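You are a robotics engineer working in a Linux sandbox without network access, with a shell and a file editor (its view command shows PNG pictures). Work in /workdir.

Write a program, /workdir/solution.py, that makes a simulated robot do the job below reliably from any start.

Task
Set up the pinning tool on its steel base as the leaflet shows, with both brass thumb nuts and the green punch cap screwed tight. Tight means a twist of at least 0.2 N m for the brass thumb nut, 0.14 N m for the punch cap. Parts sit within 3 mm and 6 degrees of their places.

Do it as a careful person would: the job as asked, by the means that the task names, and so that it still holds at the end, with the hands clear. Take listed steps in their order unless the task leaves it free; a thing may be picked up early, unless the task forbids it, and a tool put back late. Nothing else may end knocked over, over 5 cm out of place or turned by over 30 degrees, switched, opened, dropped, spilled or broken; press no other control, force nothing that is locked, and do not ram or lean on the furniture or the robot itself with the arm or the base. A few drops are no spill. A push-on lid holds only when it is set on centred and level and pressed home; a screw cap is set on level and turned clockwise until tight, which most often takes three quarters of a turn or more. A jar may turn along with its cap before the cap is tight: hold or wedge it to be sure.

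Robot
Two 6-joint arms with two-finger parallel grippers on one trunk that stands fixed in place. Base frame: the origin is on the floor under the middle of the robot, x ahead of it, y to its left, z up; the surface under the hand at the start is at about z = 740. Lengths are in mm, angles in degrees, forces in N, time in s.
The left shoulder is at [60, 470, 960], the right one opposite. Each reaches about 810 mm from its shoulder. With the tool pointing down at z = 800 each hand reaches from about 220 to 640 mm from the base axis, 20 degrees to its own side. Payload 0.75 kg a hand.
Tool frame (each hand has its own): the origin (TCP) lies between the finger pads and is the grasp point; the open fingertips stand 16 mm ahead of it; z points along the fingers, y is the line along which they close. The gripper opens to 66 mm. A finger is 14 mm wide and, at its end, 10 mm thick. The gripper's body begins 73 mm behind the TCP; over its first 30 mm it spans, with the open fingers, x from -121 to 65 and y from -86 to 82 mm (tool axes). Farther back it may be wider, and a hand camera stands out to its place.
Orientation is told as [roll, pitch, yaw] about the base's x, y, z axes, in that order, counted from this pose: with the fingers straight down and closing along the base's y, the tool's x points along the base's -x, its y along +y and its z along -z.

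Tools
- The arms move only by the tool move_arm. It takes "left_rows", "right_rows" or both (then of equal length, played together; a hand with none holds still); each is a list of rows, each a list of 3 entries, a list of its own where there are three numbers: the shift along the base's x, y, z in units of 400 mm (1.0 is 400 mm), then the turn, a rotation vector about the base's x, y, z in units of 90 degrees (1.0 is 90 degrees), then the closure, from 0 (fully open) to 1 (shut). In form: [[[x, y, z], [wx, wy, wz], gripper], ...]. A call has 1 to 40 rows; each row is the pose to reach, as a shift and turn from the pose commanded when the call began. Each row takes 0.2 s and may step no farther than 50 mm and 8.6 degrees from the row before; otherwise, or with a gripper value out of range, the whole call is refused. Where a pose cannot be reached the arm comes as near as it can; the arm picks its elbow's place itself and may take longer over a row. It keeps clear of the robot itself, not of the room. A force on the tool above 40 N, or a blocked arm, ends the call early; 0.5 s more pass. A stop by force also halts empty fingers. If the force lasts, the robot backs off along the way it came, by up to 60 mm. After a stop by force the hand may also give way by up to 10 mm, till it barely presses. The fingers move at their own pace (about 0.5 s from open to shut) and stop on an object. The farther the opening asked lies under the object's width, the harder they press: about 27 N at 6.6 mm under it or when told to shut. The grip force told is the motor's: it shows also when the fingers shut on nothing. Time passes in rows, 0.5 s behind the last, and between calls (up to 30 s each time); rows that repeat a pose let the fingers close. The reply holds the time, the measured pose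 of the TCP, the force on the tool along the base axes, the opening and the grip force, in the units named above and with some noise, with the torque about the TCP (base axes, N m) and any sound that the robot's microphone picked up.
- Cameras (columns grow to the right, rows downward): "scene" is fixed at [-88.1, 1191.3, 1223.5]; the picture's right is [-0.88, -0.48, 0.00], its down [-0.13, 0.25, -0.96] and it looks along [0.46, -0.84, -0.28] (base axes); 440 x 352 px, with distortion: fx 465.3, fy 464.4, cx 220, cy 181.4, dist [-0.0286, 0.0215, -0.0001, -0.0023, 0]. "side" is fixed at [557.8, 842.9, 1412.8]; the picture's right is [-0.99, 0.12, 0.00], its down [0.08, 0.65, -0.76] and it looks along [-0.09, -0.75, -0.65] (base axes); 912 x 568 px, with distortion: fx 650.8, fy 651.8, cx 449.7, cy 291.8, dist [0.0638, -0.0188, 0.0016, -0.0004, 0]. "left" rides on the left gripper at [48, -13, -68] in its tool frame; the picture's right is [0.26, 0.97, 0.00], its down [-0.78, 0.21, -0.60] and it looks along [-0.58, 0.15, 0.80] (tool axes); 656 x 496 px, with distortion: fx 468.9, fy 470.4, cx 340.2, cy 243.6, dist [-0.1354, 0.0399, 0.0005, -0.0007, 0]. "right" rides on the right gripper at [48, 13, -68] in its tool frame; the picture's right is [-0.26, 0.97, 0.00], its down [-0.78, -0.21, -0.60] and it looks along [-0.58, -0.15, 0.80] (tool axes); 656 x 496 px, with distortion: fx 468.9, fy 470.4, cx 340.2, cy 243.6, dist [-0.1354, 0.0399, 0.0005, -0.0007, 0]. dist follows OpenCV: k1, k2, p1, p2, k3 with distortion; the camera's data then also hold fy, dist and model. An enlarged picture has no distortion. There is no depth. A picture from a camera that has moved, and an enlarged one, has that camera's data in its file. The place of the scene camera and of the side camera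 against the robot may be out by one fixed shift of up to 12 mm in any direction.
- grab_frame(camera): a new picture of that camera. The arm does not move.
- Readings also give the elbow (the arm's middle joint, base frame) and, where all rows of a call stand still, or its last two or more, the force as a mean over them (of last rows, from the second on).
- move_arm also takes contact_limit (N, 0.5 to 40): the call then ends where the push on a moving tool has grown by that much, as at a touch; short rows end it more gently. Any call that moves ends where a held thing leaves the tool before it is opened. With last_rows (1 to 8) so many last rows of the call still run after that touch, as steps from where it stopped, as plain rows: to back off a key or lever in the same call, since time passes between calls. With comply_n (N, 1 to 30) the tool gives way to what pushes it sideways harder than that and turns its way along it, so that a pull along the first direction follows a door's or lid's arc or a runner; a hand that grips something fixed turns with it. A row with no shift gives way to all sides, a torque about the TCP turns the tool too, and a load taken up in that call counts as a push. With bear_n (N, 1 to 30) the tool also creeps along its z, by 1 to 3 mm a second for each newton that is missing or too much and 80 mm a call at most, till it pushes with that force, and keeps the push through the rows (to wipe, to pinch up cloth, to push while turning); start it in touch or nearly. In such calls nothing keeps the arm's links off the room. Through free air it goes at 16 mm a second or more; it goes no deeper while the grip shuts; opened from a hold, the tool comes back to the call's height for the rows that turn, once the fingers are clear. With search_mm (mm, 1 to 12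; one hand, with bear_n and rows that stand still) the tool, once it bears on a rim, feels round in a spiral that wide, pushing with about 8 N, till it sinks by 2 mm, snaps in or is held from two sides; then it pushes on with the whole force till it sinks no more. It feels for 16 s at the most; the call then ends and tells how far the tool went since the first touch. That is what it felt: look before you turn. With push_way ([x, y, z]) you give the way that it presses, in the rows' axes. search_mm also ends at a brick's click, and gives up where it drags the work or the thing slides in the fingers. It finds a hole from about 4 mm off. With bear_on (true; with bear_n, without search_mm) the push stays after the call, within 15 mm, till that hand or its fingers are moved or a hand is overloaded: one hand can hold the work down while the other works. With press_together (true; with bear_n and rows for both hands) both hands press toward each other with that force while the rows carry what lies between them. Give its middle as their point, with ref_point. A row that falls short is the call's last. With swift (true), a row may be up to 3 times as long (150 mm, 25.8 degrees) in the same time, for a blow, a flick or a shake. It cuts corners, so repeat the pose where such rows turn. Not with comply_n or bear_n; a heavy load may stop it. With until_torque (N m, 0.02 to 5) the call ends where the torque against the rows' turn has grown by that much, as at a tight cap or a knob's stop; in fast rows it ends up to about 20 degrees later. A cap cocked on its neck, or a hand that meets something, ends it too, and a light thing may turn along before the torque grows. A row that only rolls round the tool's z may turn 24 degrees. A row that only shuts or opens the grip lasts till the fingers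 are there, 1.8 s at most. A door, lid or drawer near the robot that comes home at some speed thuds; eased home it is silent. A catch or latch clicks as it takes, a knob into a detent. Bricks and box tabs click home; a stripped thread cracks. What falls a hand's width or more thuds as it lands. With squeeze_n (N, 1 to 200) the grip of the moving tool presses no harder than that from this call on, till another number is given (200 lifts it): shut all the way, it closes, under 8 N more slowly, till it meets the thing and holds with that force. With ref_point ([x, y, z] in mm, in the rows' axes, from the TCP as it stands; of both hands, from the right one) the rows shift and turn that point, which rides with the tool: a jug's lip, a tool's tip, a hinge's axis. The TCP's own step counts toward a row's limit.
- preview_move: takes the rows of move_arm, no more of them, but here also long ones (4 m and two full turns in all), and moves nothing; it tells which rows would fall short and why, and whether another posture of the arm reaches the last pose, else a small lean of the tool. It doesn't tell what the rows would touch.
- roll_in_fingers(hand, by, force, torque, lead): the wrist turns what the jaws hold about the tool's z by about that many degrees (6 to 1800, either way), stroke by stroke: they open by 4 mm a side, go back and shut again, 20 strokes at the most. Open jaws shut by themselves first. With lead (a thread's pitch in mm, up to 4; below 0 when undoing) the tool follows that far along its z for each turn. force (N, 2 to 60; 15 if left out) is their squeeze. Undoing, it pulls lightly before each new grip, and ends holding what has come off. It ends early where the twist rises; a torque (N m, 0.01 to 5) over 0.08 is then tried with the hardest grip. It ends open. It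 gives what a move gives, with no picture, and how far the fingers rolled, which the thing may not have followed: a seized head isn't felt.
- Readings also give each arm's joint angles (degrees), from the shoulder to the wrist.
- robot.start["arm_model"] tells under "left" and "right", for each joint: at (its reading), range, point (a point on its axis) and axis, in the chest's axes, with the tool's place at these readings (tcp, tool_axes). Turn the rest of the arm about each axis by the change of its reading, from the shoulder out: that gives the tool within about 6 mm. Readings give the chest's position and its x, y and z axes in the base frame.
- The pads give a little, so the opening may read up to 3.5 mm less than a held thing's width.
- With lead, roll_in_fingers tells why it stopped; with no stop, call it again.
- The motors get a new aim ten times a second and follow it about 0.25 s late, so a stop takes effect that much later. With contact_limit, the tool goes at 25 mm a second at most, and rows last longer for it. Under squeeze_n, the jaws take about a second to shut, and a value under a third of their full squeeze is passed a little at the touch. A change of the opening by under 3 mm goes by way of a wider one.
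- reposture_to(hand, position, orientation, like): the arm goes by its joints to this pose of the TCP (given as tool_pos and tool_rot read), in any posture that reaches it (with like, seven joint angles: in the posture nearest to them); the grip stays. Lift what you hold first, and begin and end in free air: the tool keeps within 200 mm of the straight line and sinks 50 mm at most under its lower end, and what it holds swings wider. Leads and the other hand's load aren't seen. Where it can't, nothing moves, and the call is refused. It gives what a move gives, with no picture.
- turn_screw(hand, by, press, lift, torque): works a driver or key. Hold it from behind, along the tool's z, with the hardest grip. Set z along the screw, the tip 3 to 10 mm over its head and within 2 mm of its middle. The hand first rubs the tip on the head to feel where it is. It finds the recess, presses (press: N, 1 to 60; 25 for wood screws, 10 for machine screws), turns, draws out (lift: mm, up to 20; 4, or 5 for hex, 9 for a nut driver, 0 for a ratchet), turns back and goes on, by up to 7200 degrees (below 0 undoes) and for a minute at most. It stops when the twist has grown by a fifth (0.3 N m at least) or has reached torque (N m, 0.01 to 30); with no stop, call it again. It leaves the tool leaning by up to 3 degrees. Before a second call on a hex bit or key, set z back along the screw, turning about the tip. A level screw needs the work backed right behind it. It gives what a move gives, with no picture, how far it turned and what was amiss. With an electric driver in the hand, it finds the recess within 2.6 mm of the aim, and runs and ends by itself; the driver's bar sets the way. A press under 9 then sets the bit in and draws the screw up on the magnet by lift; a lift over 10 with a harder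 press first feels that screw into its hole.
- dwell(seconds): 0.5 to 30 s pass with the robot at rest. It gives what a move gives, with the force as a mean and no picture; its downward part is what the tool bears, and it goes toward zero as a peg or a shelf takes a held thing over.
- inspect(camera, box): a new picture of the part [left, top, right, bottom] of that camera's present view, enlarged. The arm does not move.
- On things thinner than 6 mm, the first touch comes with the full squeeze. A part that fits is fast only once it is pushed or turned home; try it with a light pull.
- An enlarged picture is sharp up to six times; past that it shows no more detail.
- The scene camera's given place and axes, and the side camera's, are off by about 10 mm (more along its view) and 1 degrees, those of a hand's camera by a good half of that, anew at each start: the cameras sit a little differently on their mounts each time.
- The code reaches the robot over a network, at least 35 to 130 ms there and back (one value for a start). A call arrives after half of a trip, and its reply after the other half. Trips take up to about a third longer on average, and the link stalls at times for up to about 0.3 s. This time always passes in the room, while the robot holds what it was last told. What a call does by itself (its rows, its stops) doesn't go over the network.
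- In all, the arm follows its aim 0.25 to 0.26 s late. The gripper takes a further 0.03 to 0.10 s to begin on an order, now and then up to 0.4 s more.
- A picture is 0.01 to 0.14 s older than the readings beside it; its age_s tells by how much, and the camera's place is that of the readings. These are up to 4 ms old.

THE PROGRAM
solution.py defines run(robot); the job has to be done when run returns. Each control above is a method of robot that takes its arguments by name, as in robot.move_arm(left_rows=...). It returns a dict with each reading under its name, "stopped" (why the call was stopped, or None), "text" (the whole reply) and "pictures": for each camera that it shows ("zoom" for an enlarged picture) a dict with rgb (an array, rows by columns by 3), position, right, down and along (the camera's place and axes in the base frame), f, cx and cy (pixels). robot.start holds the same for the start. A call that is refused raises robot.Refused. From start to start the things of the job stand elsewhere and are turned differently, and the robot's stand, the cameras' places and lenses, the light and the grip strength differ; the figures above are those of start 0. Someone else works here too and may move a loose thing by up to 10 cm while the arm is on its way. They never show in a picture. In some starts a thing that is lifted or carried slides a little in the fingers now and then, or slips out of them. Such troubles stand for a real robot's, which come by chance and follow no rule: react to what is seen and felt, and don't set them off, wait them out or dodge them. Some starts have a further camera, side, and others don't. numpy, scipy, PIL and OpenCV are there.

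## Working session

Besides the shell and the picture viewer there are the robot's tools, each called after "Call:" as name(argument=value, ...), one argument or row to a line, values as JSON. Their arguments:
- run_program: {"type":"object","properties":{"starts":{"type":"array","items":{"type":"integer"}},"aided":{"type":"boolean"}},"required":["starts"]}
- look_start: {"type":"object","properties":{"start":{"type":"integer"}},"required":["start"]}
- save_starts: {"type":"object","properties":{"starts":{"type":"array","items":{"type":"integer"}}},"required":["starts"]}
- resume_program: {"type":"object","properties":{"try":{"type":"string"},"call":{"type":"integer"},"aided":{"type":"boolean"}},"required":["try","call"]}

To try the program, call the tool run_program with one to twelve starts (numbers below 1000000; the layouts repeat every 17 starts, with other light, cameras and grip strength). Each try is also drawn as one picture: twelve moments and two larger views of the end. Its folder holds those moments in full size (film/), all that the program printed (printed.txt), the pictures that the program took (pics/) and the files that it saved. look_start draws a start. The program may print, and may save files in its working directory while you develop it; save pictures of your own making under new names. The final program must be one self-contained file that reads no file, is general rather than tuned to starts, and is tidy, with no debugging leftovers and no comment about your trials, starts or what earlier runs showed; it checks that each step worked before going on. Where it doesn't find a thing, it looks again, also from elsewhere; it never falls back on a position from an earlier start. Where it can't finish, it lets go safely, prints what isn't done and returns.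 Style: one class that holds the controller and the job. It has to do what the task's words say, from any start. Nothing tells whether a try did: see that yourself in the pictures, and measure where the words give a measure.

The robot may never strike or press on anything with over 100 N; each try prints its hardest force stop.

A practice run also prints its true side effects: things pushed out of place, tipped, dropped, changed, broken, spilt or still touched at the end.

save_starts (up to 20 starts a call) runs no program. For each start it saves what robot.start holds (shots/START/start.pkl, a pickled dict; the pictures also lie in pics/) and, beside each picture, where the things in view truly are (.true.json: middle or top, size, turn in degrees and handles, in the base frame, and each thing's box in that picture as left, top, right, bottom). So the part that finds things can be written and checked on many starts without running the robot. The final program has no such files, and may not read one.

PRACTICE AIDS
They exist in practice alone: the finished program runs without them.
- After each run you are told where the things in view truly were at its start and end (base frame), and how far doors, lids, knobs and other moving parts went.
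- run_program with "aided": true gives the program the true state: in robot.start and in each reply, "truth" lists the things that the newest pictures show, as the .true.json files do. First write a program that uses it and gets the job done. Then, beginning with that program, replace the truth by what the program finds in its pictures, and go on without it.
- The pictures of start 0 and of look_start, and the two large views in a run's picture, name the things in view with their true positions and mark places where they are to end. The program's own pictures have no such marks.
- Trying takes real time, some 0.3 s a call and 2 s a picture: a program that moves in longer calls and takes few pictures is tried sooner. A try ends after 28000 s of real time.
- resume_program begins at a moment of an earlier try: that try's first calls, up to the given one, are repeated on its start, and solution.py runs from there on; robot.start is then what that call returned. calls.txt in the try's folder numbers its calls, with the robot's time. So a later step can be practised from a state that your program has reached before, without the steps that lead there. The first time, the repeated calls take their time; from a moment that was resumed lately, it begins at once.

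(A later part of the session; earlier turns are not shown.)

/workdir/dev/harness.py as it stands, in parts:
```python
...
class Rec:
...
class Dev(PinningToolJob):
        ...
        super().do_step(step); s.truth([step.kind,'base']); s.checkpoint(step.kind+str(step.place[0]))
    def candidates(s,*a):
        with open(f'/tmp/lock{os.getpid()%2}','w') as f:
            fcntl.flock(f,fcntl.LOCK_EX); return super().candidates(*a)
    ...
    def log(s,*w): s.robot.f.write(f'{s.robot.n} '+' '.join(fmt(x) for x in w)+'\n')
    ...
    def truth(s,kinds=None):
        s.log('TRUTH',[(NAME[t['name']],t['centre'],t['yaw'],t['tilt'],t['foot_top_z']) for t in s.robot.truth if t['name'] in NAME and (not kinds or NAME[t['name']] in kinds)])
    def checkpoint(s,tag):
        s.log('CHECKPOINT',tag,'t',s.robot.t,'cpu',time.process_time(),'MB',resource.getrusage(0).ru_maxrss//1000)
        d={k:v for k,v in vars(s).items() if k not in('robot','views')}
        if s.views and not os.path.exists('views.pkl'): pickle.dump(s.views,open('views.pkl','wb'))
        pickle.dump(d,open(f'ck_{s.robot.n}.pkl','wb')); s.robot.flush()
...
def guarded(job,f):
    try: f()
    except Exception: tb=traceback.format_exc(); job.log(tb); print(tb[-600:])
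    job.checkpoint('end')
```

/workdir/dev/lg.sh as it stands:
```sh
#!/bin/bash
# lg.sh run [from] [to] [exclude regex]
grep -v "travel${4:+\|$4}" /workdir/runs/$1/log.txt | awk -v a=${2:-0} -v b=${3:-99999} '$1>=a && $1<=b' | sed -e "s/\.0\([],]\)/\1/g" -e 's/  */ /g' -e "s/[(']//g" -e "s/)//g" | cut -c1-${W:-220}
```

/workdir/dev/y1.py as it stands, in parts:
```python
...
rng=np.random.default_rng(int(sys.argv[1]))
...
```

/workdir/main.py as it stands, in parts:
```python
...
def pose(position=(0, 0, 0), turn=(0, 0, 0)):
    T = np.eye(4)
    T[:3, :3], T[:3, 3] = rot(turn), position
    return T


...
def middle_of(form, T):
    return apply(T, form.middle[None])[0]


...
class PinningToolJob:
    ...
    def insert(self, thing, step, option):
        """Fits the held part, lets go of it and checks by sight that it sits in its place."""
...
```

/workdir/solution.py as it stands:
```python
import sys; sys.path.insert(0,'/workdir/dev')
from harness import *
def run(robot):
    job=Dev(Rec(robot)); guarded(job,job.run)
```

```bash
cd /workdir/dev; cat >> harness.py <<'EOF'

class Chaos(Dev):
    """drops every part once on its way"""
    def __init__(s,robot,kinds=None,screw=False):
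        super().__init__(robot); s.dropped=set(); s.kinds=kinds; s.screw=screw
        s.rng=np.random.default_rng(int(abs(robot.start['left_tool_pos'][0]*1000+robot.start['right_tool_pos'][1]*77))+int(time.time())//3600)
    def travel(s,hand,T,opening=None):
        t=s.arms[hand].held
        if t and t.name not in s.dropped and (s.kinds is None or t.kind in s.kinds):
            s.dropped.add(t.name); s.frac=s.rng.uniform(0,.35) if s.rng.random()<.65 else s.rng.uniform(.35,.9); s.log('CHAOS',t.name,s.frac)
        try: super().travel(hand,T,opening)
        finally: s.frac=None
    frac=None
    def play(s,hand,commands,*a,**k):
        if s.frac is None or not s.arms[hand].held: return super().play(hand,commands,*a,**k)
        n=min(int(s.frac*len(commands)),34); s.frac=None; real=s.robot._r
        class Fake:
            def move_arm(_,**kw):
                rows=kw[hand+'_rows'][:n+4]; rows=[[r[0],r[1],r[2] if i<n else max(0,1-(s.arms[hand].width+14)/66)] for i,r in enumerate(rows)]
                rep=dict(real.move_arm(**{hand+'_rows':rows})); rep['stopped']=rep['stopped'] or 'fake drop'; return rep
        s.robot._r=Fake()
        try: return super().play(hand,commands,*a,**k)
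        finally: s.robot._r=real
    def tighten(s,thing,step):
        return super().tighten(thing,step) if s.screw else 'left'
    def check_clamp(s,hand,nut):
        if s.screw: super().check_clamp(hand,nut)
    def persist(s,action,*a):
        try: return super().persist(action,*a)
        except Trouble as t:
            s.log('GAVEUP',t); print('GAVEUP',t)
            if action.__name__!='do_step' or a[0].kind in('nest','pillar','bar') or any(x.held for x in s.arms.values()): raise
    def search(s,thing):
        super().search(thing); s.log('SEARCH',thing.name,None if thing.pose is None else (middle_of(thing.form,thing.pose).round(),thing.pose[:3,2].round(2))); s.truth([thing.kind]); s.checkpoint('search')
EOF
cat > chaos.py <<'EOF'
import sys; sys.path.insert(0,'/workdir/dev')
from harness import *
main.PATIENCE=3
def run(robot):
    job=Chaos(Rec(robot)); guarded(job,job.run)
EOF
sed -i 's/def candidates(s,\*a):/def candidates(s,*a):/' harness.py; cp chaos.py ../solution.py; timeout 500 python3 y1.py 1 3 2>&1 | tail -20
```

```text
Traceback (most recent call last):
  File "/workdir/dev/y1.py", line 13, in <module>
    job=mkjob(s); t0=time.time(); print('layout',s,end=': ')
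  File "/workdir/dev/u8.py", line 10, in mkjob
    job=PinningToolJob(Record(start=pickle.load(open(f'shots/{s}/start.pkl','rb')))); L=layout(s)
                                                ~~~~^^^^^^^^^^^^^^^^^^^^^^^^^^^^^
FileNotFoundError: [Errno 2] No such file or directory: 'shots/3/start.pkl'
```

```bash
cd /workdir; timeout 550 python3 dev/y1.py 1 3 9 2>&1 | tail -30
```

```text
layout 3: 
   ok bush [438. 440.] t90 l24:2/17
   ok nut [356. 222.] t44 l12:0/1
   ok nut [290. 274.] t44 l16:1/2
   ok pillar [408. 203.] t90 l24:2/9
/workdir/dev/ck.py:29: RuntimeWarning: invalid value encountered in arccos
  return f"{p.hand[0]}{np.degrees(np.arccos(-(t.pose@p.flip@p.grip)[2,2])):.0f}{'' if p.axis is None else 'e'}:{p.cost:.0f}/{getattr(p,'total',0):.0f}{'' if getattr(p,'stage',None) is None else '>'+str(p.stage[:2,3].astype(int))+'t%d'%round(np.degrees(np.arccos(np.clip(p.stage[2,2],-1,1))))}"
   ok pillar [437. 408.] t90 l20:3/9
   ok spring [385. 244.] t90 l44:10/15
   ok spring [275. 127.] t90 l24:4/10
   ok punch [308. 392.] t180 l44:9/33>[269  81]t82 l12:7/14
   ok cap [632. 399.] t90 l12:1/9>[577 480]t90 l24:2/8
   143 s
layout 9: 
   ok bush [329. 220.] t90 l24:3/17
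   ok nut [447. 338.] t44 l16:2/3
   FAIL nut [562. 133.] t180 X
   ok pillar [522. 334.] t90 l28:10/16
   ok pillar [549. 218.] t90 l16:6/16>[397 480]t90 l40:5/9
   ok spring [482. 284.] t90 l24:3/9
   ok spring [427. 294.] t90 l40:8/14
   ok punch [575. 417.] t82 l16:1/7
   ok cap [350. -42.] t90 r36:11/13
   58 s
```

Call:
run_program(
  starts=[0,2,4,6,8,11],
  aided=true,
)

```text
start 0: the program ran to its end; ended at 1369 s after 472 calls; force stops 0; side effects: none; picture: runs/022_start0/film.png
truly, at the start (base frame, mm): tool base middle [476.0, 100.0, 768.0], turned -90.0 degrees; nest block middle [460.0, -108.0, 746.0], turned -151.0 degrees; anvil bush middle [400.0, 46.0, 752.0], turned 151.0 degrees; strap clamp middle [554.0, -101.0, 744.0], turned 108.0 degrees; guide pillar middle [626.0, 368.0, 788.0], turned -90.0 degrees; die spring middle [725.0, 444.0, 760.0], turned 57.0 degrees; strap clamp middle [393.0, -20.0, 744.0], turned -4.0 degrees; guide pillar middle [626.0, 252.0, 788.0], turned -90.0 degrees; die spring middle [449.0, 222.0, 760.0], turned 41.0 degrees; top bar middle [628.0, -72.0, 752.0], turned -92.0 degrees; punch middle [608.0, 67.0, 746.0], turned 46.0 degrees; brass thumb nut middle [718.0, 356.0, 747.0], turned -101.0 degrees; brass thumb nut middle [398.0, 235.0, 747.0], turned 66.0 degrees; punch cap middle [456.0, 315.0, 757.0], turned 75.0 degrees; yellow plug middle [405.0, -309.0, 746.0], turned 0.0 degrees; blue plug middle [440.0, -321.0, 746.0], turned 0.0 degrees
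truly, at the end (base frame, mm): tool base middle [476.0, 100.0, 768.0], turned -90.0 degrees; nest block middle [475.0, 97.0, 773.0], turned -83.0 degrees; anvil bush middle [400.0, 46.0, 752.0], turned 151.0 degrees; strap clamp middle [554.0, -101.0, 744.0], turned 108.0 degrees; guide pillar middle [626.0, 368.0, 788.0], turned -90.0 degrees; die spring middle [725.0, 444.0, 760.0], turned 57.0 degrees; strap clamp middle [393.0, -20.0, 744.0], turned -4.0 degrees; guide pillar middle [626.0, 252.0, 788.0], turned -90.0 degrees; die spring middle [449.0, 222.0, 760.0], turned 41.0 degrees; top bar middle [628.0, -72.0, 752.0], turned -92.0 degrees; punch middle [608.0, 67.0, 746.0], turned 46.0 degrees; brass thumb nut middle [718.0, 356.0, 747.0], turned -101.0 degrees; brass thumb nut middle [398.0, 235.0, 747.0], turned 66.0 degrees; punch cap middle [456.0, 315.0, 757.0], turned 75.0 degrees; jack board middle [335.0, 735.0, 748.0], turned -98.0 degrees; yellow plug middle [405.0, -309.0, 746.0], turned 0.0 degrees
GAVEUP the nest is not found
Stopped: the nest is not found. Not done: nest, bush, clamp, clamp, nut, nut, pillar, pillar, spring, spring, bar, punch, cap.

start 2: the program ran to its end; ended at 882 s after 439 calls; force stops 0; side effects: none; picture: runs/022_start2/film.png
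truly, at the start (base frame, mm): tool base middle [426.0, 0.0, 768.0], turned -90.0 degrees; nest block middle [355.0, -211.0, 746.0], turned 99.0 degrees; anvil bush middle [342.0, -13.0, 752.0], turned -1.0 degrees; strap clamp middle [371.0, -322.0, 744.0], turned 94.0 degrees; guide pillar middle [576.0, 268.0, 788.0], turned -90.0 degrees; die spring middle [350.0, 269.0, 760.0], turned 87.0 degrees; strap clamp middle [486.0, -341.0, 744.0], turned 81.0 degrees; guide pillar middle [576.0, 152.0, 788.0], turned -90.0 degrees; die spring middle [506.0, 200.0, 760.0], turned 165.0 degrees; top bar middle [495.0, -200.0, 752.0], turned 94.0 degrees; punch middle [329.0, 88.0, 746.0], turned -71.0 degrees; brass thumb nut middle [596.0, 48.0, 747.0], turned -119.0 degrees; brass thumb nut middle [397.0, 264.0, 747.0], turned 164.0 degrees; punch cap middle [522.0, -44.0, 757.0], turned 44.0 degrees; white plug middle [462.0, -409.0, 746.0], turned -180.0 degrees; green plug middle [495.0, -421.0, 746.0], turned 0.0 degrees
truly, at the end (base frame, mm): tool base middle [426.0, 0.0, 768.0], turned -90.0 degrees; nest block middle [423.0, 0.0, 766.0], turned -90.0 degrees; anvil bush middle [440.0, 0.0, 772.0], turned -15.0 degrees; strap clamp middle [404.0, -56.0, 776.0], turned 90.0 degrees; guide pillar middle [684.0, 315.0, 746.0], turned -156.0 degrees; die spring middle [350.0, 269.0, 760.0], turned 87.0 degrees; strap clamp middle [404.0, 56.0, 776.0], turned 90.0 degrees; guide pillar middle [504.0, 38.0, 746.0], turned -162.0 degrees; die spring middle [506.0, 200.0, 760.0], turned 165.0 degrees; top bar middle [495.0, -200.0, 752.0], turned 94.0 degrees; punch middle [329.0, 88.0, 746.0], turned -71.0 degrees; brass thumb nut middle [404.0, -56.0, 796.0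], turned -178.0 degrees; brass thumb nut middle [404.0, 56.0, 796.0], turned 104.0 degrees; punch cap middle [527.0, -42.0, 757.0], turned 44.0 degrees; jack board middle [285.0, 635.0, 748.0], turned -98.0 degrees; yellow plug middle [355.0, -409.0, 746.0], turned 0.0 degrees
truly, parts that move: brown mailer right inner wall turns from 90 (shut) to 0 (open) degrees: 0 at the start, 0 to 0 on the way, 0 at the end
GAVEUP the left hand has met something
Stopped: the left hand has met something. Not done: pillar, pillar, spring, spring, bar, punch, cap.

start 4: the program ran to its end; ended at 1374 s after 779 calls; force stops 0; side effects: none; picture: runs/022_start4/film.png
truly, at the start (base frame, mm): tool base middle [361.0, 10.0, 768.0], turned 170.0 degrees; nest block middle [333.0, -172.0, 746.0], turned -60.0 degrees; anvil bush middle [346.0, 326.0, 752.0], turned -137.0 degrees; strap clamp middle [611.0, -182.0, 744.0], turned -71.0 degrees; guide pillar middle [526.0, 368.0, 788.0], turned -90.0 degrees; die spring middle [562.0, 258.0, 760.0], turned 161.0 degrees; strap clamp middle [508.0, -118.0, 744.0], turned -12.0 degrees; guide pillar middle [526.0, 252.0, 788.0], turned -90.0 degrees; die spring middle [411.0, 427.0, 760.0], turned -89.0 degrees; top bar middle [515.0, 60.0, 752.0], turned -74.0 degrees; punch middle [397.0, 175.0, 746.0], turned 29.0 degrees; brass thumb nut middle [508.0, 178.0, 747.0], turned 0.0 degrees; brass thumb nut middle [293.0, 196.0, 747.0], turned 36.0 degrees; punch cap middle [713.0, 358.0, 757.0], turned -77.0 degrees; white plug middle [412.0, -309.0, 746.0], turned -180.0 degrees; blue plug middle [340.0, -321.0, 746.0], turned 0.0 degrees
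truly, at the end (base frame, mm): tool base middle [361.0, 10.0, 768.0], turned 170.0 degrees; nest block middle [362.0, 13.0, 766.0], turned 170.0 degrees; anvil bush middle [359.0, -4.0, 772.0], turned -101.0 degrees; strap clamp middle [310.0, 42.0, 776.0], turned 170.0 degrees; guide pillar middle [289.0, 0.0, 788.0], turned 92.0 degrees; die spring middle [290.0, 0.0, 780.0], turned 39.0 degrees; strap clamp middle [420.0, 21.0, 776.0], turned -10.0 degrees; guide pillar middle [423.0, -23.0, 788.0], turned -162.0 degrees; die spring middle [424.0, -23.0, 780.0], turned -155.0 degrees; top bar middle [356.0, -12.0, 812.0], turned 170.0 degrees; punch middle [357.0, -4.0, 812.0], turned 121.0 degrees; brass thumb nut middle [310.0, 42.0, 796.0], turned -37.0 degrees; brass thumb nut middle [420.0, 22.0, 796.0], turned 67.0 degrees; punch cap middle [357.0, -4.0, 837.0], turned -79.0 degrees; red plug middle [375.0, -333.0, 746.0], turned 0.0 degrees; blue plug middle [340.0, -321.0, 746.0], turned 0.0 degrees

start 6: the program ran to its end; ended at 985 s after 509 calls; force stops 1, the hardest at 40 N; side effects: none; picture: runs/022_start6/film.png
truly, at the start (base frame, mm): tool base middle [383.0, 181.0, 768.0], turned -92.0 degrees; nest block middle [415.0, 9.0, 746.0], turned 71.0 degrees; anvil bush middle [266.0, 223.0, 752.0], turned 118.0 degrees; strap clamp middle [526.0, -175.0, 744.0], turned -92.0 degrees; guide pillar middle [526.0, 418.0, 788.0], turned -90.0 degrees; die spring middle [344.0, 333.0, 760.0], turned -2.0 degrees; strap clamp middle [338.0, 36.0, 744.0], turned 92.0 degrees; guide pillar middle [526.0, 302.0, 788.0], turned -90.0 degrees; die spring middle [536.0, 486.0, 760.0], turned -131.0 degrees; top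 bar middle [515.0, -5.0, 752.0], turned 102.0 degrees; punch middle [314.0, 412.0, 746.0], turned 145.0 degrees; brass thumb nut middle [428.0, 463.0, 747.0], turned 132.0 degrees; brass thumb nut middle [399.0, 342.0, 747.0], turned 145.0 degrees; punch cap middle [460.0, 347.0, 757.0], turned 21.0 degrees; yellow plug middle [305.0, -259.0, 746.0], turned 0.0 degrees; white plug middle [412.0, -259.0, 746.0], turned -180.0 degrees
truly, at the end (base frame, mm): tool base middle [383.0, 181.0, 768.0], turned -92.0 degrees; nest block middle [380.0, 181.0, 766.0], turned -92.0 degrees; anvil bush middle [396.0, 180.0, 772.0], turned 14.0 degrees; strap clamp middle [359.0, 126.0, 776.0], turned -91.0 degrees; guide pillar middle [489.0, 351.0, 782.0], turned -61.0 degrees; die spring middle [333.0, 329.0, 760.0], turned -1.0 degrees; strap clamp middle [363.0, 237.0, 776.0], turned 88.0 degrees; guide pillar middle [407.0, 248.0, 787.0], turned -71.0 degrees; die spring middle [536.0, 486.0, 760.0], turned -131.0 degrees; top bar middle [515.0, -5.0, 752.0], turned 102.0 degrees; punch middle [314.0, 412.0, 746.0], turned 145.0 degrees; brass thumb nut middle [363.0, 238.0, 796.0], turned 2.0 degrees; brass thumb nut middle [359.0, 125.0, 788.0], turned 56.0 degrees; punch cap middle [460.0, 347.0, 757.0], turned 21.0 degrees; red plug middle [375.0, -283.0, 746.0], turned 0.0 degrees; blue plug middle [340.0, -271.0, 746.0], turned 0.0 degrees
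truly, parts that move: brown mailer right inner wall turns from 90 (shut) to 0 (open) degrees: 0 at the start, 0 to 0 on the way, 0 at the end
GAVEUP the nut 2 does not sit in its place
GAVEUP the fingers did not close on the pillar 2
Stopped: the fingers did not close on the pillar 2. Not done: pillar, spring, spring, bar, punch, cap.

start 8: the program ran to its end; ended at 691 s after 384 calls; force stops 0; side effects: none; picture: runs/022_start8/film.png
truly, at the start (base frame, mm): tool base middle [386.0, 78.0, 768.0], turned -18.0 degrees; nest block middle [339.0, -87.0, 746.0], turned 57.0 degrees; anvil bush middle [379.0, 206.0, 752.0], turned 51.0 degrees; strap clamp middle [526.0, 61.0, 744.0], turned -180.0 degrees; guide pillar middle [526.0, 368.0, 788.0], turned -90.0 degrees; die spring middle [410.0, 345.0, 760.0], turned -32.0 degrees; strap clamp middle [380.0, -189.0, 744.0], turned -124.0 degrees; guide pillar middle [526.0, 252.0, 788.0], turned -90.0 degrees; die spring middle [463.0, 336.0, 760.0], turned 147.0 degrees; top bar middle [496.0, -184.0, 752.0], turned -108.0 degrees; punch middle [337.0, 337.0, 746.0], turned -82.0 degrees; brass thumb nut middle [307.0, 195.0, 747.0], turned -157.0 degrees; brass thumb nut middle [438.0, 226.0, 747.0], turned -74.0 degrees; punch cap middle [378.0, 268.0, 757.0], turned 179.0 degrees; yellow plug middle [305.0, -309.0, 746.0], turned 0.0 degrees; blue plug middle [340.0, -321.0, 746.0], turned 0.0 degrees
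truly, at the end (base frame, mm): tool base middle [386.0, 78.0, 768.0], turned -18.0 degrees; nest block middle [386.0, 75.0, 766.0], turned -19.0 degrees; anvil bush middle [391.0, 91.0, 772.0], turned -20.0 degrees; strap clamp middle [326.0, 74.0, 776.0], turned 162.0 degrees; guide pillar middle [526.0, 368.0, 788.0], turned -90.0 degrees; die spring middle [410.0, 345.0, 760.0], turned -32.0 degrees; strap clamp middle [433.0, 39.0, 776.0], turned -18.0 degrees; guide pillar middle [526.0, 252.0, 788.0], turned -90.0 degrees; die spring middle [463.0, 336.0, 760.0], turned 147.0 degrees; top bar middle [496.0, -184.0, 752.0], turned -108.0 degrees; punch middle [337.0, 337.0, 746.0], turned -82.0 degrees; brass thumb nut middle [293.0, 106.0, 754.0], turned -108.0 degrees; brass thumb nut middle [326.0, 74.0, 796.0], turned -63.0 degrees; punch cap middle [378.0, 268.0, 757.0], turned 179.0 degrees; red plug middle [375.0, -333.0, 746.0], turned 0.0 degrees; blue plug middle [340.0, -321.0, 746.0], turned 0.0 degrees
GAVEUP the fingers did not close on the nut 2
GAVEUP the fingers did not close on the pillar 1
Stopped: the fingers did not close on the pillar 1. Not done: pillar, pillar, spring, spring, bar, punch, cap.

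start 11: the program ran to its end; ended at 1324 s after 723 calls; force stops 0; side effects: none; picture: runs/022_start11/film.png
truly, at the start (base frame, mm): tool base middle [385.0, 136.0, 768.0], turned -78.0 degrees; nest block middle [413.0, -121.0, 746.0], turned -125.0 degrees; anvil bush middle [359.0, 293.0, 752.0], turned 13.0 degrees; strap clamp middle [357.0, -13.0, 744.0], turned 48.0 degrees; guide pillar middle [526.0, 368.0, 788.0], turned -90.0 degrees; die spring middle [293.0, 310.0, 760.0], turned 66.0 degrees; strap clamp middle [440.0, -2.0, 744.0], turned -150.0 degrees; guide pillar middle [526.0, 252.0, 788.0], turned -90.0 degrees; die spring middle [432.0, 416.0, 760.0], turned 37.0 degrees; top bar middle [568.0, -237.0, 752.0], turned 6.0 degrees; punch middle [277.0, 161.0, 746.0], turned -27.0 degrees; brass thumb nut middle [591.0, 398.0, 747.0], turned -161.0 degrees; brass thumb nut middle [659.0, -141.0, 747.0], turned 6.0 degrees; punch cap middle [428.0, 350.0, 757.0], turned 74.0 degrees; white plug middle [412.0, -309.0, 746.0], turned -180.0 degrees; blue plug middle [340.0, -321.0, 746.0], turned 0.0 degrees
truly, at the end (base frame, mm): tool base middle [385.0, 136.0, 768.0], turned -78.0 degrees; nest block middle [382.0, 135.0, 766.0], turned -78.0 degrees; anvil bush middle [398.0, 139.0, 772.0], turned 0.0 degrees; strap clamp middle [353.0, 187.0, 776.0], turned 100.0 degrees; guide pillar middle [420.0, 74.0, 788.0], turned -180.0 degrees; die spring middle [420.0, 74.0, 780.0], turned 63.0 degrees; strap clamp middle [374.0, 76.0, 776.0], turned -78.0 degrees; guide pillar middle [393.0, 207.0, 787.0], turned -46.0 degrees; die spring middle [393.0, 207.0, 780.0], turned 123.0 degrees; top bar middle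 [406.0, 140.0, 812.0], turned -79.0 degrees; punch middle [398.0, 139.0, 812.0], turned -26.0 degrees; brass thumb nut middle [352.0, 186.0, 796.0], turned 61.0 degrees; brass thumb nut middle [375.0, 77.0, 796.0], turned 43.0 degrees; punch cap middle [398.0, 139.0, 837.0], turned 55.0 degrees; jack board middle [235.0, 735.0, 748.0], turned -98.0 degrees; red plug middle [375.0, -333.0, 746.0], turned 0.0 degrees
```

```bash
cd /workdir; for s in 0 2 4 6 8 11; do echo "== $s"; grep -v "TRUTH\|align\|lower\|look \|steer\|travel\|CHECK\|TEXT\| find \|gripped\|seat\|stopped\|placed\|doubt \|CHAOS\|mount\|survey\|fake drop" runs/022_start$s/log.txt | sed -e 's/np.float64//g; s/[()]//g; s/\.0,/,/g; s/  */ /g; s/array//g' | grep -v "guesses\| plan " | cut -c1-150 | head -42; done
```

```text
== 0
35 doubted punch 0.26 1.00 186.47
35 doubted punch 0.13 0.88 182.03
35 doubted punch 0.29 1.00 128.01
35 doubted punch 0.27 1.00 146.75
38 confirm punch [614.01 49.55 746.11] [603.77 63.37 746.04] [ 0.71 -0.69 0.12] 0.75 0.98 1
57 confirm punch [ 505.54 -338.39 745.18] [ 505.54 -338.39 745.18] [0. 0.99 0.14] 0.36 0.83 2
65 confirm punch [ 324.34 -212.21 745.43] [ 324.34 -212.21 745.43] [1. 0.05 0.07] 0.23 0.94 2
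92 confirm punch [327.21 440.32 742.58] [327.21 440.32 742.58] [1. 0.02 0.01] 0.24 1.00 2
98 confirm punch [238.74 446.48 743.91] [238.74 446.48 743.91] [0.01 0.88 0.47] 0.17 1.00 2
105 confirm punch [ 612.37 -402.44 764.37] [ 614.21 -443.12 760.92] [-0.1 -0.03 0.99] 0.44 0.79 2
117 confirm punch [ 611.89 -358.75 762.58] [ 609.75 -358.55 766.8 ] [ 0.1 -0.32 0.94] 0.32 1.00 2
139 SEARCH punch None
148 confirm punch [604.12 63.21 745.61] [603.82 63.42 745.98] [ 0.71 -0.69 0.12] 0.76 0.98 1
156 confirm punch [395.09 218.97 774.14] [395.09 218.97 774.14] [0.08 0.1 0.99] 0.23 0.41 2
197 confirm punch [ 612.54 -402.88 764.19] [ 614.26 -442.45 765.27] [-0.22 -0.1 0.97] 0.48 0.93 2
225 confirm punch [ 615. -527.77 760.52] [ 614.55 -529.63 761.16] [-0.16 0.17 0.97] 0.57 1.00 2
225 SEARCH punch [ 615., -530., 761.], [-0.16, 0.17, 0.97]
244 confirm nest [ 489.57 -144.43 746.81] [ 489.4 -144.32 746.81] [0. 0. 1.] 0.87 0.97 2
244 SEARCH nest [ 489., -144., 747.], [0., 0., 1.]
296 doubted punch 0.25 1.00 126.93
363 TROUBLE the nest does not go in
408 confirm nest [ 603.34 -361.83 745.47] [ 616.95 -346.23 740.83] [-0. -0.02 1. ] 0.47 0.51 2
440 confirm nest [ 615.79 -345.97 746.77] [ 620.65 -348.35 739.04] [ 0.08 -0.04 1. ] 0.46 0.33 2
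452 confirm nest [ 602.46 -445.38 753.71] [ 602.46 -445.38 753.71] [0.09 0.06 0.99] 0.41 0.34 2
471 SEARCH nest None
471 TROUBLE the nest is not found
471 GAVEUP the nest is not found
== 2
74 confirm punch [324.97 91.73 746.13] [325.98 89.12 745.29] [-0.94 -0.32 0.09] 0.73 0.86 2
74 SEARCH punch [326., 89., 745.], [-0.94, -0.32, 0.09]
74 early cap right 2.98 [ 579.99 -220. ]
98 confirm cap [526.31 -38.61 756.21] [526.58 -39.69 756.37] [0. 0. 1.] 0.71 1.00 2
98 SEARCH cap [527., -40., 756.], [0., 0., 1.]
118 confirm nest [ 370.56 -179.26 745.67] [ 370.78 -179.59 745.35] [-0.01 -0. 1. ] 0.82 0.97 2
118 SEARCH nest [ 371., -180., 745.], [-0.01, -0. , 1. ]
168 confirm bush [339.27 -10.77 751.93] [339.43 -10.88 751.49] [-0. 0. 1.] 0.84 0.98 2
168 SEARCH bush [339., -11., 751.], [-0., 0., 1.]
220 confirm clamp 1 [ 420.11 -157.68 742.79] [ 420.2 -157.61 743.19] [-0.01 0. 1. ] 0.93 0.94 2
220 SEARCH clamp 1 [ 420., -158., 743.], [-0.01, 0. , 1. ]
272 confirm clamp 2 [ 367.35 -323.07 742.32] [ 366.9 -323.32 743.26] [-0.02 -0. 1. ] 0.91 0.95 2
272 SEARCH clamp 2 [ 367., -323., 743.], [-0.02, -0. , 1. ]
315 confirm nut 1 [394.88 263.27 747.22] [394.69 263.17 747.26] [0. 0. 1.] 0.83 0.67 2
315 SEARCH nut 1 [395., 263., 747.], [0., 0., 1.]
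363 confirm nut 2 [499.86 33.65 747.51] [499.93 33.26 747.69] [-0. 0. 1.] 0.84 1.00 2
363 SEARCH nut 2 [500., 33., 748.], [-0., 0., 1.]
409 confirm pillar 2 [683.06 318.67 745.26] [683.57 318.29 744.39] [ 0.37 -0.93 0.06] 0.62 0.68 2
409 SEARCH pillar 2 [684., 318., 744.], [ 0.37, -0.93, 0.06]
428 confirm pillar 1 [501.07 42.91 746.37] [501.84 40.83 746.44] [ 0.32 -0.95 0.01] 0.83 0.90 2
428 SEARCH pillar 1 [502., 41., 746.], [ 0.32, -0.95, 0.01]
437 TROUBLE the left hand has met something
438 GAVEUP the left hand has met something
== 4
69 doubted spring 2 0.19 1.00 185.47
91 confirm nest [365.72 -27.96 764.86] [365.97 -27.66 765.17] [0. 0. 1.] 0.94 0.97 2
91 SEARCH nest [366., -28., 765.], [0., 0., 1.]
136 confirm bush [392.76 279.06 746.33] [392.23 278.75 746.94] [ 0.92 -0.38 0. ] 0.82 0.99 2
136 SEARCH bush [392., 279., 747.], [ 0.92, -0.38, 0. ]
165 TROUBLE no clear way for the left hand
222 confirm clamp 1 [ 498.76 -128.78 741.66] [ 497.95 -128.41 742.57] [-0. -0. 1.] 0.89 1.00 2
222 SEARCH clamp 1 [ 498., -128., 743.], [-0., -0., 1.]
272 confirm clamp 2 [ 574.28 -205.16 741.57] [ 573.6 -205.17 741.5 ] [-0.01 -0.01 1. ] 0.93 1.00 2
272 SEARCH clamp 2 [ 574., -205., 741.], [-0.01, -0.01, 1. ]
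322 confirm nut 2 [331.15 146.27 745.85] [330.95 145.83 746.42] [ 0. -0. 1.] 0.82 1.00 2
322 SEARCH nut 2 [331., 146., 746.], [ 0., -0., 1.]
361 confirm nut 1 [473.73 196.59 746.46] [473.56 196.25 746.23] [-0. 0. 1.] 0.78 1.00 2
361 SEARCH nut 1 [474., 196., 746.], [-0., 0., 1.]
404 confirm pillar 1 [492.06 367.21 757.2 ] [489.89 366.7 761.38] [-0.91 -0.01 -0.42] 0.77 0.66 2
404 SEARCH pillar 1 [490., 367., 761.], [-0.91, -0.01, -0.42]
422 confirm pillar 2 [527.35 250.69 787.18] [527.04 250.19 787.35] [0. 0. 1.] 0.76 0.41 2
422 SEARCH pillar 2 [527., 250., 787.], [0., 0., 1.]
499 confirm spring 2 [448.77 281.63 759.35] [449.89 281.89 758.92] [-0.05 0.01 1. ] 0.76 0.99 2
499 SEARCH spring 2 [450., 282., 759.], [-0.05, 0.01, 1. ]
559 confirm spring 1 [409.04 101.23 759.59] [408.95 100.1 758.93] [0. 0.06 1. ] 0.74 0.98 2
559 SEARCH spring 1 [409., 100., 759.], [0. , 0.06, 1. ]
612 confirm bar [487.77 84.26 751.63] [487.44 84.48 751.69] [0.01 0. 1. ] 0.79 0.97 2
612 SEARCH bar [487., 84., 752.], [0.01, 0. , 1. ]
655 confirm punch [363.52 187.49 744.53] [363.56 187.61 744.68] [ 0.63 -0.77 0.12] 0.73 0.83 2
655 SEARCH punch [364., 188., 745.], [ 0.63, -0.77, 0.12]
703 confirm cap [612.84 373.69 757.48] [613.38 371.05 758.24] [ 0. -0. 1.] 0.70 1.00 2
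703 SEARCH cap [613., 371., 758.], [ 0., -0., 1.]
== 6
55 confirm nest [414.83 27.41 746.01] [414.6 27.37 746.17] [-0. -0. 1.] 0.92 0.97 2
55 SEARCH nest [415., 27., 746.], [-0., -0., 1.]
97 confirm bush [302.48 183.51 747.38] [302.66 183.59 747.46] [-0.23 0.97 -0. ] 0.87 0.98 2
97 SEARCH bush [303., 184., 747.], [-0.23, 0.97, -0. ]
145 confirm clamp 1 [314.72 257.92 740.72] [315.49 257.42 742.85] [-0. -0. 1.] 0.94 0.94 2
145 SEARCH clamp 1 [315., 257., 743.], [-0., -0., 1.]
191 confirm clamp 2 [ 505.43 -193.28 742.01] [ 505.03 -194.25 743.84] [-0.02 0.02 1. ] 0.93 1.00 2
191 SEARCH clamp 2 [ 505., -194., 744.], [-0.02, 0.02, 1. ]
228 doubted spring 2 0.14 1.00 395.57
230 doubted spring 2 0.11 1.00 392.70
232 doubted spring 2 0.08 1.00 749.25
234 doubted spring 2 0.05 1.00 672.36
234 confirm nut 1 [369.65 338.97 746.73] [369.41 338.76 747.02] [ 0. -0. 1.] 0.89 0.97 2
234 SEARCH nut 1 [369., 339., 747.], [ 0., -0., 1.]
238 confirm spring 2 [346.27 330.7 759.7 ] [335.54 328.24 759.52] [-0.03 -0.04 1. ] 0.84 1.00 2
238 SEARCH spring 2 [336., 328., 760.], [-0.03, -0.04, 1. ]
261 confirm nut 2 [304.94 267.59 741.45] [305.23 267.59 741.96] [ 0.01 -0. 1. ] 0.75 0.92 2
261 SEARCH nut 2 [305., 268., 742.], [ 0.01, -0. , 1. ]
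317 unsure nut 2 True 0.69 -4.51 0.79
319 unsure nut 2 True 0.35 -3.93 0.38
321 unsure nut 2 True 0.57 -5.40 0.52
321 TROUBLE the nut 2 does not sit in its place
343 unsure nut 2 True 0.40 -5.42 1.14
345 unsure nut 2 True 0.06 -4.27 0.66
347 unsure nut 2 True 0.37 -5.68 0.28
347 TROUBLE the nut 2 does not sit in its place
369 unsure nut 2 True 0.68 -5.46 0.99
371 unsure nut 2 True 0.29 -4.06 0.62
373 unsure nut 2 True 0.62 -5.49 0.80
373 TROUBLE the nut 2 does not sit in its place
374 GAVEUP the nut 2 does not sit in its place
413 confirm pillar 2 [248.1 481.26 740.08] [246.29 474.12 739.09] [ 0. -1. -0.01] 0.67 1.00 2
413 SEARCH pillar 2 [246., 474., 739.], [ 0. , -1. , -0.01]
434 confirm pillar 1 [528.51 299.28 788.25] [528.7 299.14 789.25] [-0.01 -0. 1. ] 0.81 0.45 2
434 SEARCH pillar 1 [529., 299., 789.], [-0.01, -0. , 1. ]
476 TROUBLE the fingers did not close on the pillar 2
492 TROUBLE the fingers did not close on the pillar 2
508 TROUBLE the fingers did not close on the pillar 2
508 GAVEUP the fingers did not close on the pillar 2
== 8
58 confirm nest [366.35 -3.78 757.73] [366.43 -3.7 757.46] [-0.08 -0.23 0.97] 0.82 0.86 2
58 SEARCH nest [366., -4., 757.], [-0.08, -0.23, 0.97]
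105 confirm bush [360.66 193.39 747.16] [360.83 193.48 747.3 ] [ 0.33 -0.94 0. ] 0.90 0.99 2
105 SEARCH bush [361., 193., 747.], [ 0.33, -0.94, 0. ]
152 confirm clamp 1 [505.24 73.77 742.32] [506.32 75.16 742.3 ] [ 0.01 -0.01 1. ] 0.87 0.93 2
152 SEARCH clamp 1 [506., 75., 742.], [ 0.01, -0.01, 1. ]
197 confirm clamp 2 [ 365.37 -199.89 742.33] [ 364.54 -199.78 743.12] [-0. 0.01 1. ] 0.92 0.98 2
197 SEARCH clamp 2 [ 365., -200., 743.], [-0. , 0.01, 1. ]
246 confirm nut 1 [407.15 242.65 747.41] [407.58 242.82 746.89] [-0. -0. 1.] 0.84 0.81 2
246 SEARCH nut 1 [408., 243., 747.], [-0., -0., 1.]
265 confirm nut 2 [290.49 111.65 753.58] [290.31 111.8 753.53] [-0.95 0.32 -0. ] 0.70 0.91 2
265 SEARCH nut 2 [290., 112., 754.], [-0.95, 0.32, -0. ]
298 TROUBLE the fingers did not close on the nut 2
315 TROUBLE the fingers did not close on the nut 2
332 TROUBLE the fingers did not close on the nut 2
332 GAVEUP the fingers did not close on the nut 2
349 TROUBLE the fingers did not close on the pillar 1
366 TROUBLE the fingers did not close on the pillar 1
383 TROUBLE the fingers did not close on the pillar 1
383 GAVEUP the fingers did not close on the pillar 1
== 11
55 confirm nest [364.66 -99.42 746.25] [364.48 -99.53 745.89] [-0. -0. 1.] 0.81 0.98 2
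55 SEARCH nest [ 364., -100., 746.], [-0., -0., 1.]
90 doubted bush 0.00 1.00 367.77
90 TROUBLE the bush is not where it was
95 confirm bush [353.55 294. 752.16] [353.55 294. 752.16] [0. 0. 1.] 0.00 0.00 2
103 confirm bush [314.98 252.44 751.46] [315.11 252.76 751.16] [-0. 0. 1.] 0.84 0.97 2
103 SEARCH bush [315., 253., 751.], [-0., 0., 1.]
123 confirm bush [316.73 252.54 750.52] [316.51 252.7 750.87] [-0. 0. 1.] 0.84 0.98 2
123 SEARCH bush [317., 253., 751.], [-0., 0., 1.]
167 confirm clamp 1 [337.41 11.7 742.67] [337.1 11.94 743.14] [-0. 0.01 1. ] 0.94 1.00 2
167 SEARCH clamp 1 [337., 12., 743.], [-0. , 0.01, 1. ]
218 confirm clamp 2 [426.21 -16.14 743.25] [425.95 -15.38 742.6 ] [ 0. -0.02 1. ] 0.94 1.00 2
218 SEARCH clamp 2 [426., -15., 743.], [ 0. , -0.02, 1. ]
261 confirm nut 1 [587.74 397.88 747.76] [588.84 398.32 747.23] [-0. 0. 1.] 0.82 0.89 2
261 SEARCH nut 1 [589., 398., 747.], [-0., 0., 1.]
309 confirm nut 2 [536.89 -70.46 746.93] [536.82 -70.64 747.14] [-0. 0.01 1. ] 0.74 0.99 2
309 SEARCH nut 2 [537., -71., 747.], [-0. , 0.01, 1. ]
355 confirm pillar 1 [521.7 253.29 788.6 ] [521.65 253.04 787.07] [ 0. -0. 1.] 0.68 0.53 2
355 SEARCH pillar 1 [522., 253., 787.], [ 0., -0., 1.]
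395 confirm pillar 2 [402.79 143.2 767.27] [463.61 -3.25 746.65] [0.77 0.63 0.04] 0.57 0.80 1
400 confirm pillar 2 [465.37 4.19 750.6 ] [466.07 -6.45 745.29] [-0.84 -0.54 -0. ] 0.90 0.81 2
400 SEARCH pillar 2 [466., -6., 745.], [-0.84, -0.54, -0. ]
426 confirm pillar 2 [392.5 -14.69 744.12] [392.61 -16.24 743.98] [-0.24 -0.97 0.02] 0.88 0.92 2
426 SEARCH pillar 2 [393., -16., 744.], [-0.24, -0.97, 0.02]
439 doubted punch 0.20 1.00 262.26
442 doubted punch 0.20 1.00 283.28
459 confirm punch [272.11 160.83 744.39] [271.74 159.79 744.15] [-0.46 -0.88 0.11] 0.76 0.98 2
459 SEARCH punch [272., 160., 744.], [-0.46, -0.88, 0.11]
478 confirm spring 1 [427.96 416.36 759.56] [430.17 416.53 759.23] [-0.04 -0. 1. ] 0.83 1.00 2
478 SEARCH spring 1 [430., 417., 759.], [-0.04, -0. , 1. ]
500 confirm spring 2 [269.76 324.98 759.07] [270.37 325.76 758.89] [-0.03 -0.02 1. ] 0.82 1.00 2
500 SEARCH spring 2 [270., 326., 759.], [-0.03, -0.02, 1. ]
576 confirm bar [ 428.9 -147.6 750.83] [ 428.94 -147.42 750.58] [-0. 0. 1.] 0.81 0.97 2
576 SEARCH bar [ 429., -147., 751.], [-0., 0., 1.]
645 confirm punch [276.4 171.13 744.21] [276.41 171.03 744.26] [0.25 0.96 0.1 ] 0.65 0.97 2
645 SEARCH punch [276., 171., 744.], [0.25, 0.96, 0.1 ]
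693 confirm cap [427.3 352.48 754.56] [426.97 351.05 754.09] [ 0. -0.01 1. ] 0.63 0.97 2
693 SEARCH cap [427., 351., 754.], [ 0. , -0.01, 1. ]
```

```bash
cd /workdir; W=200 dev/lg.sh 022_start8 265 352 "TRUTH\|CHECK\|guess"; echo; W=200 dev/lg.sh 022_start6 455 493 "TRUTH\|CHECK\|guess"; echo;  W=200 dev/lg.sh 022_start2 428 440 "TRUTH\|CHECK\|guess"
```

```text
265 confirm nut 2 [290.49 111.65 753.58] [290.31 111.8 753.53] [-0.95 0.32 -0. ] 0.70 0.91 2
265 SEARCH nut 2 array[290., 112., 754.], array[-0.95, 0.32, -0. ]
265 plan nut 1 left 0.36 False [-33.29 32.9 104.39 0.45 41.83 1.21]
267 look {rack: 0.85, nut 1: 0.83}
268 steer 0 1.04
269 look {rack: 0.8, nut 1: 0.82, cap: 0.62}
270 steer 0 0.84
271 gripped nut 1 26.10 27.60
274 look {base: 0.85, nest: 0.83, bush: 0.86, clamp 1: 0.83, clamp 2: 0.83, nut 1: 0.81}
275 steer 0 0.33
276 steer 0 0.80
277 look {base: 0.84, nest: 0.87, clamp 1: 0.89, clamp 2: 0.8, nut 1: 0.81}
277 align 0 [-0.12 -1.13] -0.25
278 align 1 [0.18 0.04] -0.92
278 seat [322.18 73.18 780.74] part [-0.21 -0.03 18.08 -0.32 -0.2 -0.28]
279 lower 0 4.38 [-0.51 -0.45] [0.8, 0.2, 0.4]
280 lower 0 0.10 [-0.4 -0.68] [-0.7, 2.8, 0.1]
281 lower 0 0.10 [ 0.12 -0.31] [0.3, 0.2, 2.9]
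282 seated nut 1 [-55.82 -22.18 47.6 ]
285 look {base: 0.88, nest: 0.9, bush: 0.88, clamp 1: 0.89, clamp 2: 0.88, nut 1: 0.77}
285 placed nut 1 True 0.23 6.70 0.30
285 plan nut 2 left 13.54 False [-64.59 28.43 115.64 35.07 24.99 102.51]
288 look {base: 0.71, nut 2: 0.69}
289 steer 0 0.69
290 doubt nut 2 0.52 0.62 [ 0.45 0.08 0.29 1.03 -3.33 -0.06]
290 look {base: 0.87, nut 2: 0.62}
291 TEXT ["left hand out of reach, approached as far as the arm can: row 1 row 1: the arm would meet the robots body; short by 7.0 mm and 2.0 degrees"]
292 TEXT ["left hand out of reach, approached as far as the arm can: row 1 row 1: the arm would meet the robots body; short by 5.0 mm and 1.0 degrees"]
293 TEXT ["left hand out of reach, approached as far as the arm can: row 1 row 1: the arm would meet the robots body; short by 5.0 mm and 1.0 degrees"]
294 TEXT ["left hand out of reach, approached as far as the arm can: row 1 row 1: the arm would meet the robots body; short by 5.0 mm and 1.0 degrees"]
295 TEXT ["left hand out of reach, approached as far as the arm can: row 1 row 1: the arm would meet the robots body; short by 5.0 mm and 1.0 degrees"]
295 steer 4 14.67
296 gripped nut 2 0.00 27.60
298 TROUBLE the fingers did not close on the nut 2
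299 plan nut 2 left 12.20 False [-63.09 28.59 113.59 24.39 27.33 114.87]
301 doubt nut 2 0.19 0.66 [-0.26 6.34 -1.22 -1.02 1.19 0.11]
301 look {base: 0.68, nut 1: 0.79, nut 2: 0.66}
306 steer 4 18.49
307 look {base: 0.91, clamp 1: 0.71, nut 1: 0.71, nut 2: 0.67}
308 TEXT ["left hand out of reach, approached as far as the arm can: row 3 row 3: the arm would meet the robots body; short by 10.0 mm and 1.0 degrees"]
312 steer 4 27.44
313 gripped nut 2 0.20 27.60
315 TROUBLE the fingers did not close on the nut 2
316 plan nut 2 left 12.89 False [-65.3 28.84 114.42 34.38 25.94 102.76]
318 doubt nut 2 0.58 0.69 [-1.69 -0.1 -0.07 0.06 2.78 0. ]
318 look {base: 0.78, clamp 1: 0.76, nut 1: 0.81, nut 2: 0.69}
323 steer 4 31.75
324 look {base: 0.7, clamp 1: 0.73, nut 1: 0.77, nut 2: 0.59}
325 TEXT ["left hand out of reach, approached as far as the arm can: row 3 row 3: the arm would meet the robots body; short by 4.0 mm and 1.0 degrees"]
329 steer 4 46.23
330 gripped nut 2 0.00 27.60
332 TROUBLE the fingers did not close on the nut 2
332 GAVEUP the fingers did not close on the nut 2
332 plan pillar 1 left 0.05 False [-12.68 35.32 87.01 0.52 56.9 -2.14]
335 look {rack: 0.71, pillar 1: 0.7, pillar 2: 0.86}
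340 steer 4 38.32
341 look {rack: 0.9, pillar 1: 0.78, spring 2: 0.91}
346 steer 4 38.78
347 gripped pillar 1 0.00 12
349 TROUBLE the fingers did not close on the pillar 1
350 plan pillar 1 left 0.05 False [-12.65 35.44 86.95 0.51 56.78 -2.08]
352 look {rack: 0.87, pillar 1: 0.67, spring 2: 0.9}

455 lower 0 0.37 [0.43 0.21] [-0.8, 1.1, 1.8]
456 lower 0 0.37 [0.7 0.38] [0.4, 0, 0.2]
457 seated pillar 1 [-68.6 22.37 4.37]
460 look {rack: 0.83, base: 0.98, pillar 1: 0.76}
460 placed pillar 1 True 0.33 -0.39 0.17
460 plan pillar 2 left 9.82 False [ 27.32 16.46 150.53 -38.39 29.16 -25.07]
462 look {pillar 2: 0.62}
463 TEXT ["left hand out of reach, approached as far as the arm can: row 1 row 1: the arm would meet the robots body; short by 8.0 mm and 0.0 degrees"]
464 TEXT ["left hand out of reach, approached as far as the arm can: row 1 row 1: the arm would meet the robots body; short by 9.0 mm and 0.0 degrees"]
465 TEXT ["left hand out of reach, approached as far as the arm can: row 1 row 1: the arm would meet the robots body; short by 7.0 mm and 1.0 degrees"]
466 TEXT ["left hand out of reach, approached as far as the arm can: row 1 row 1: the arm would meet the robots body; short by 3.0 mm and 1.0 degrees"]
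467 TEXT ["left hand out of reach, approached as far as the arm can: row 1 row 1: the arm would meet the robots body; short by 3.0 mm and 1.0 degrees"]
467 steer 4 28.70
468 look {pillar 2: 0.6}
469 TEXT ["left hand out of reach, approached as far as the arm can: row 2 row 2: the arm would meet the robots body; short by 9.0 mm and 0.0 degrees"]
473 steer 4 47.42
474 gripped pillar 2 0.30 12
476 TROUBLE the fingers did not close on the pillar 2
476 plan pillar 2 left 9.65 False [ 28.06 16.59 149.65 -36.97 29.73 -25.51]
478 look {pillar 2: 0.6}
483 steer 4 48.44
484 look {pillar 2: 0.5}
486 TEXT ["left hand out of reach, approached as far as the arm can: row 1 row 1: the arm would meet the robots body; short by 7.0 mm and 1.0 degrees"]
489 steer 4 51.02
490 gripped pillar 2 0.40 12
492 TROUBLE the fingers did not close on the pillar 2
492 plan pillar 2 left 9.59 False [ 27.95 16.5 149.61 -36.85 29.89 -25.73]

428 confirm pillar 1 [501.07 42.91 746.37] [501.84 40.83 746.44] [ 0.32 -0.95 0.01] 0.83 0.90 2
428 SEARCH pillar 1 array[502., 41., 746.], array[ 0.32, -0.95, 0.01]
428 plan pillar 2 left 12.84 False [ -3.04 64.77 46.98 -34.72 57.66 -97.07]
431 look {rack: 0.54, pillar 2: 0.81}
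433 steer 1 0.73
434 doubt pillar 2 0.59 0.78 [ 4.45 -1.73 2.95 0.22 -2.33 -0.08]
434 look {pillar 2: 0.78}
437 TROUBLE the left hand has met something
438 GAVEUP the left hand has met something
```

```bash
cd /workdir; W=200 dev/lg.sh 022_start0 244 375 "CHECK\|align\|steer" | cut -c1-170 | head -90
```

```text
244 confirm nest [ 489.57 -144.43 746.81] [ 489.4 -144.32 746.81] [0. 0. 1.] 0.87 0.97 2
244 SEARCH nest array[ 489., -144., 747.], array[0., 0., 1.]
244 TRUTH [nest, [495, -140, 746], -119, 0, [740, 752]]
244 plan nest right 16.73 True [ 37.46 52.05 65.44 0.64 60.04 -22.29]
246 look {base: 0.82, nest: 0.91, clamp 2: 0.86, bar: 0.81}
249 look {nest: 0.91, clamp 2: 0.84, bar: 0.66}
255 gripped nest 57.00 58
258 look {nest: 0.84, clamp 1: 0.84}
261 lower 0 8.52 [ 0.04 -0.15] [0.6, 0.4, 0.4]
262 lower 0 2.55 [-0.27 -0.29] [-1.2, -1.5, 1]
263 lower 0 2.15 [0.63 0.41] [-5.2, -3.5, 5.4]
266 plan nest right 8.65 True [ 40.88 38.37 93.2 5.96 45.21 -81.66]
268 look {nest: 0.93, bush: 0.92, clamp 1: 0.86}
271 look {nest: 0.9, bush: 0.83, clamp 1: 0.84}
276 gripped nest 57.00 58
279 look {base: 0.78, nest: 0.87, bush: 0.92}
282 lower 0 8.45 [-1.26 -0.59] [-3.7, -3.3, 0.8]
283 lower 0 3.05 [-0.59 0.1 ] [-2.8, -2.2, 0.8]
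284 lower 0 2.05 [-0.69 0.01] [-2.5, -2.6, 1.5]
287 plan nest left 7.70 False [-52.6 60.65 52.58 -2.88 38.21 15.4 ]
290 look {base: 0.79, nest: 0.88, clamp 2: 0.78, bar: 0.66, punch: 0.28}
296 doubted punch 0.25 1.00 126.93
296 look {nest: 0.86, clamp 2: 0.81, punch: 0.25}
302 gripped nest 58.30 58
305 look {nest: 0.82, bush: 0.84, punch: 0.39}
312 look {base: 0.79, nest: 0.8, bush: 0.85, clamp 2: 0.76, punch: 0.34}
313 seat [468.75 96.75 760.21] part [-0.16 0.73 14.15 -1.31 0.12 3.25]
314 lower 0 6.26 [-0.12 -0.94] [-0.1, 0.5, 0]
315 lower 0 4.60 [-0.29 -0.97] [-1.3, 1.7, 6.3]
316 lower 3 3.14 [-1. -0.83] [-1.2, 1.6, 6.8]
317 lower 6 2.77 [-1.03 -0.99] [-2.5, 2.4, 14.6]
318 lower 0 7.07 [-1.26 -0.79] [-10.3, 10.3, 12]
319 lower 3 7.00 [-1.35 -0.76] [-7.7, 7.4, 16.9]
320 lower 6 7.02 [-1.37 -0.78] [-7.9, 8.7, 18.9]
321 lower 9 6.66 [-1.49 -1.03] [-5.9, 6, 18.8]
323 doubt nest 0.08 0.75 [-1.22 -0.31 0.75 -1.69 5. 1.1 ]
323 look {nest: 0.75, bush: 0.84, clamp 1: 0.8, clamp 2: 0.81, bar: 0.75, punch: 0.36}
330 look {base: 0.79, nest: 0.79, bush: 0.84, clamp 2: 0.61, punch: 0.39}
330 seat [468.74 96.75 760.14] part [ 0. -0.63 16.24 -1.46 -0.06 3.08]
331 lower 0 8.21 [-1.44 -0.73] [-0.8, 1.2, -0.2]
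332 lower 0 5.92 [-1.01 -1.66] [0.8, -0.5, 3.1]
333 lower 0 5.21 [-0.69 -1.65] [-1.3, 1.3, 3.3]
334 lower 3 4.81 [-0.39 -1.85] [-4.9, 4.8, 9.4]
335 lower 6 4.65 [-0.43 -2.11] [0.1, 2.6, 13.1]
337 doubt nest 0.08 0.78 [-0.75 -0.25 0.3 -1.42 4.38 0.55]
337 look {base: 0.82, nest: 0.78, bush: 0.85, clamp 1: 0.78, clamp 2: 0.75, bar: 0.74, punch: 0.31}
344 look {base: 0.86, nest: 0.8, bush: 0.8, punch: 0.31}
344 seat [468.71 96.76 760.09] part [-0.42 -0.07 13.46 -2.01 0.1 2.99]
345 lower 0 6.27 [ 0.93 -0.04] [-2.9, 0.6, -1.1]
346 lower 0 5.21 [ 1.47 -0.9 ] [0.7, 0.7, 4.2]
347 lower 3 5.17 [ 1.8 -0.94] [-4.4, 3.7, 7.7]
348 lower 6 5.20 [ 2.21 -1.29] [0.4, 0.4, 9]
350 look {base: 0.87, nest: 0.72, bush: 0.84, clamp 1: 0.8, bar: 0.7, punch: 0.38}
357 look {base: 0.8, nest: 0.76, bush: 0.84, punch: 0.3}
358 seat [468.74 96.73 759.93] part [ 0.06 0.02 14.14 -2.21 -0.08 3.2 ]
359 lower 0 7.34 [-0.18 -0.88] [-1.9, 2, 0.6]
360 lower 0 5.88 [-0.29 -1.13] [-2.8, 2.4, 2.8]
361 lower 3 5.14 [ 1.67 -1.48] [2, 0.5, 8]
362 lower 6 5.05 [ 1.72 -1.39] [1.9, 0.5, 10]
363 TROUBLE the nest does not go in
363 TRUTH [base, [476, 100, 768], -90, 0, [740, 796], nest, [473, 100, 792], -80, 7, [782, 801], bush, [400, 46, 752], 151, 0, [740, 764], clamp, [554, -101, 744], 108, 0
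366 TEXT [stopped in row 8 left hand: the held thing left the tool; the commanded pose is now the measured one]
366 stopped stopped in row 8 left hand: the held thing left the tool; the commanded pose is now the measured one
366 TRUTH [base, [476, 100, 768], -90, 0, [740, 796], nest, [475, 97, 773], -83, 13, [760, 787], bush, [400, 46, 752], 151, 0, [740, 764], clamp, [554, -101, 744], 108, 0
375 guesses []
```

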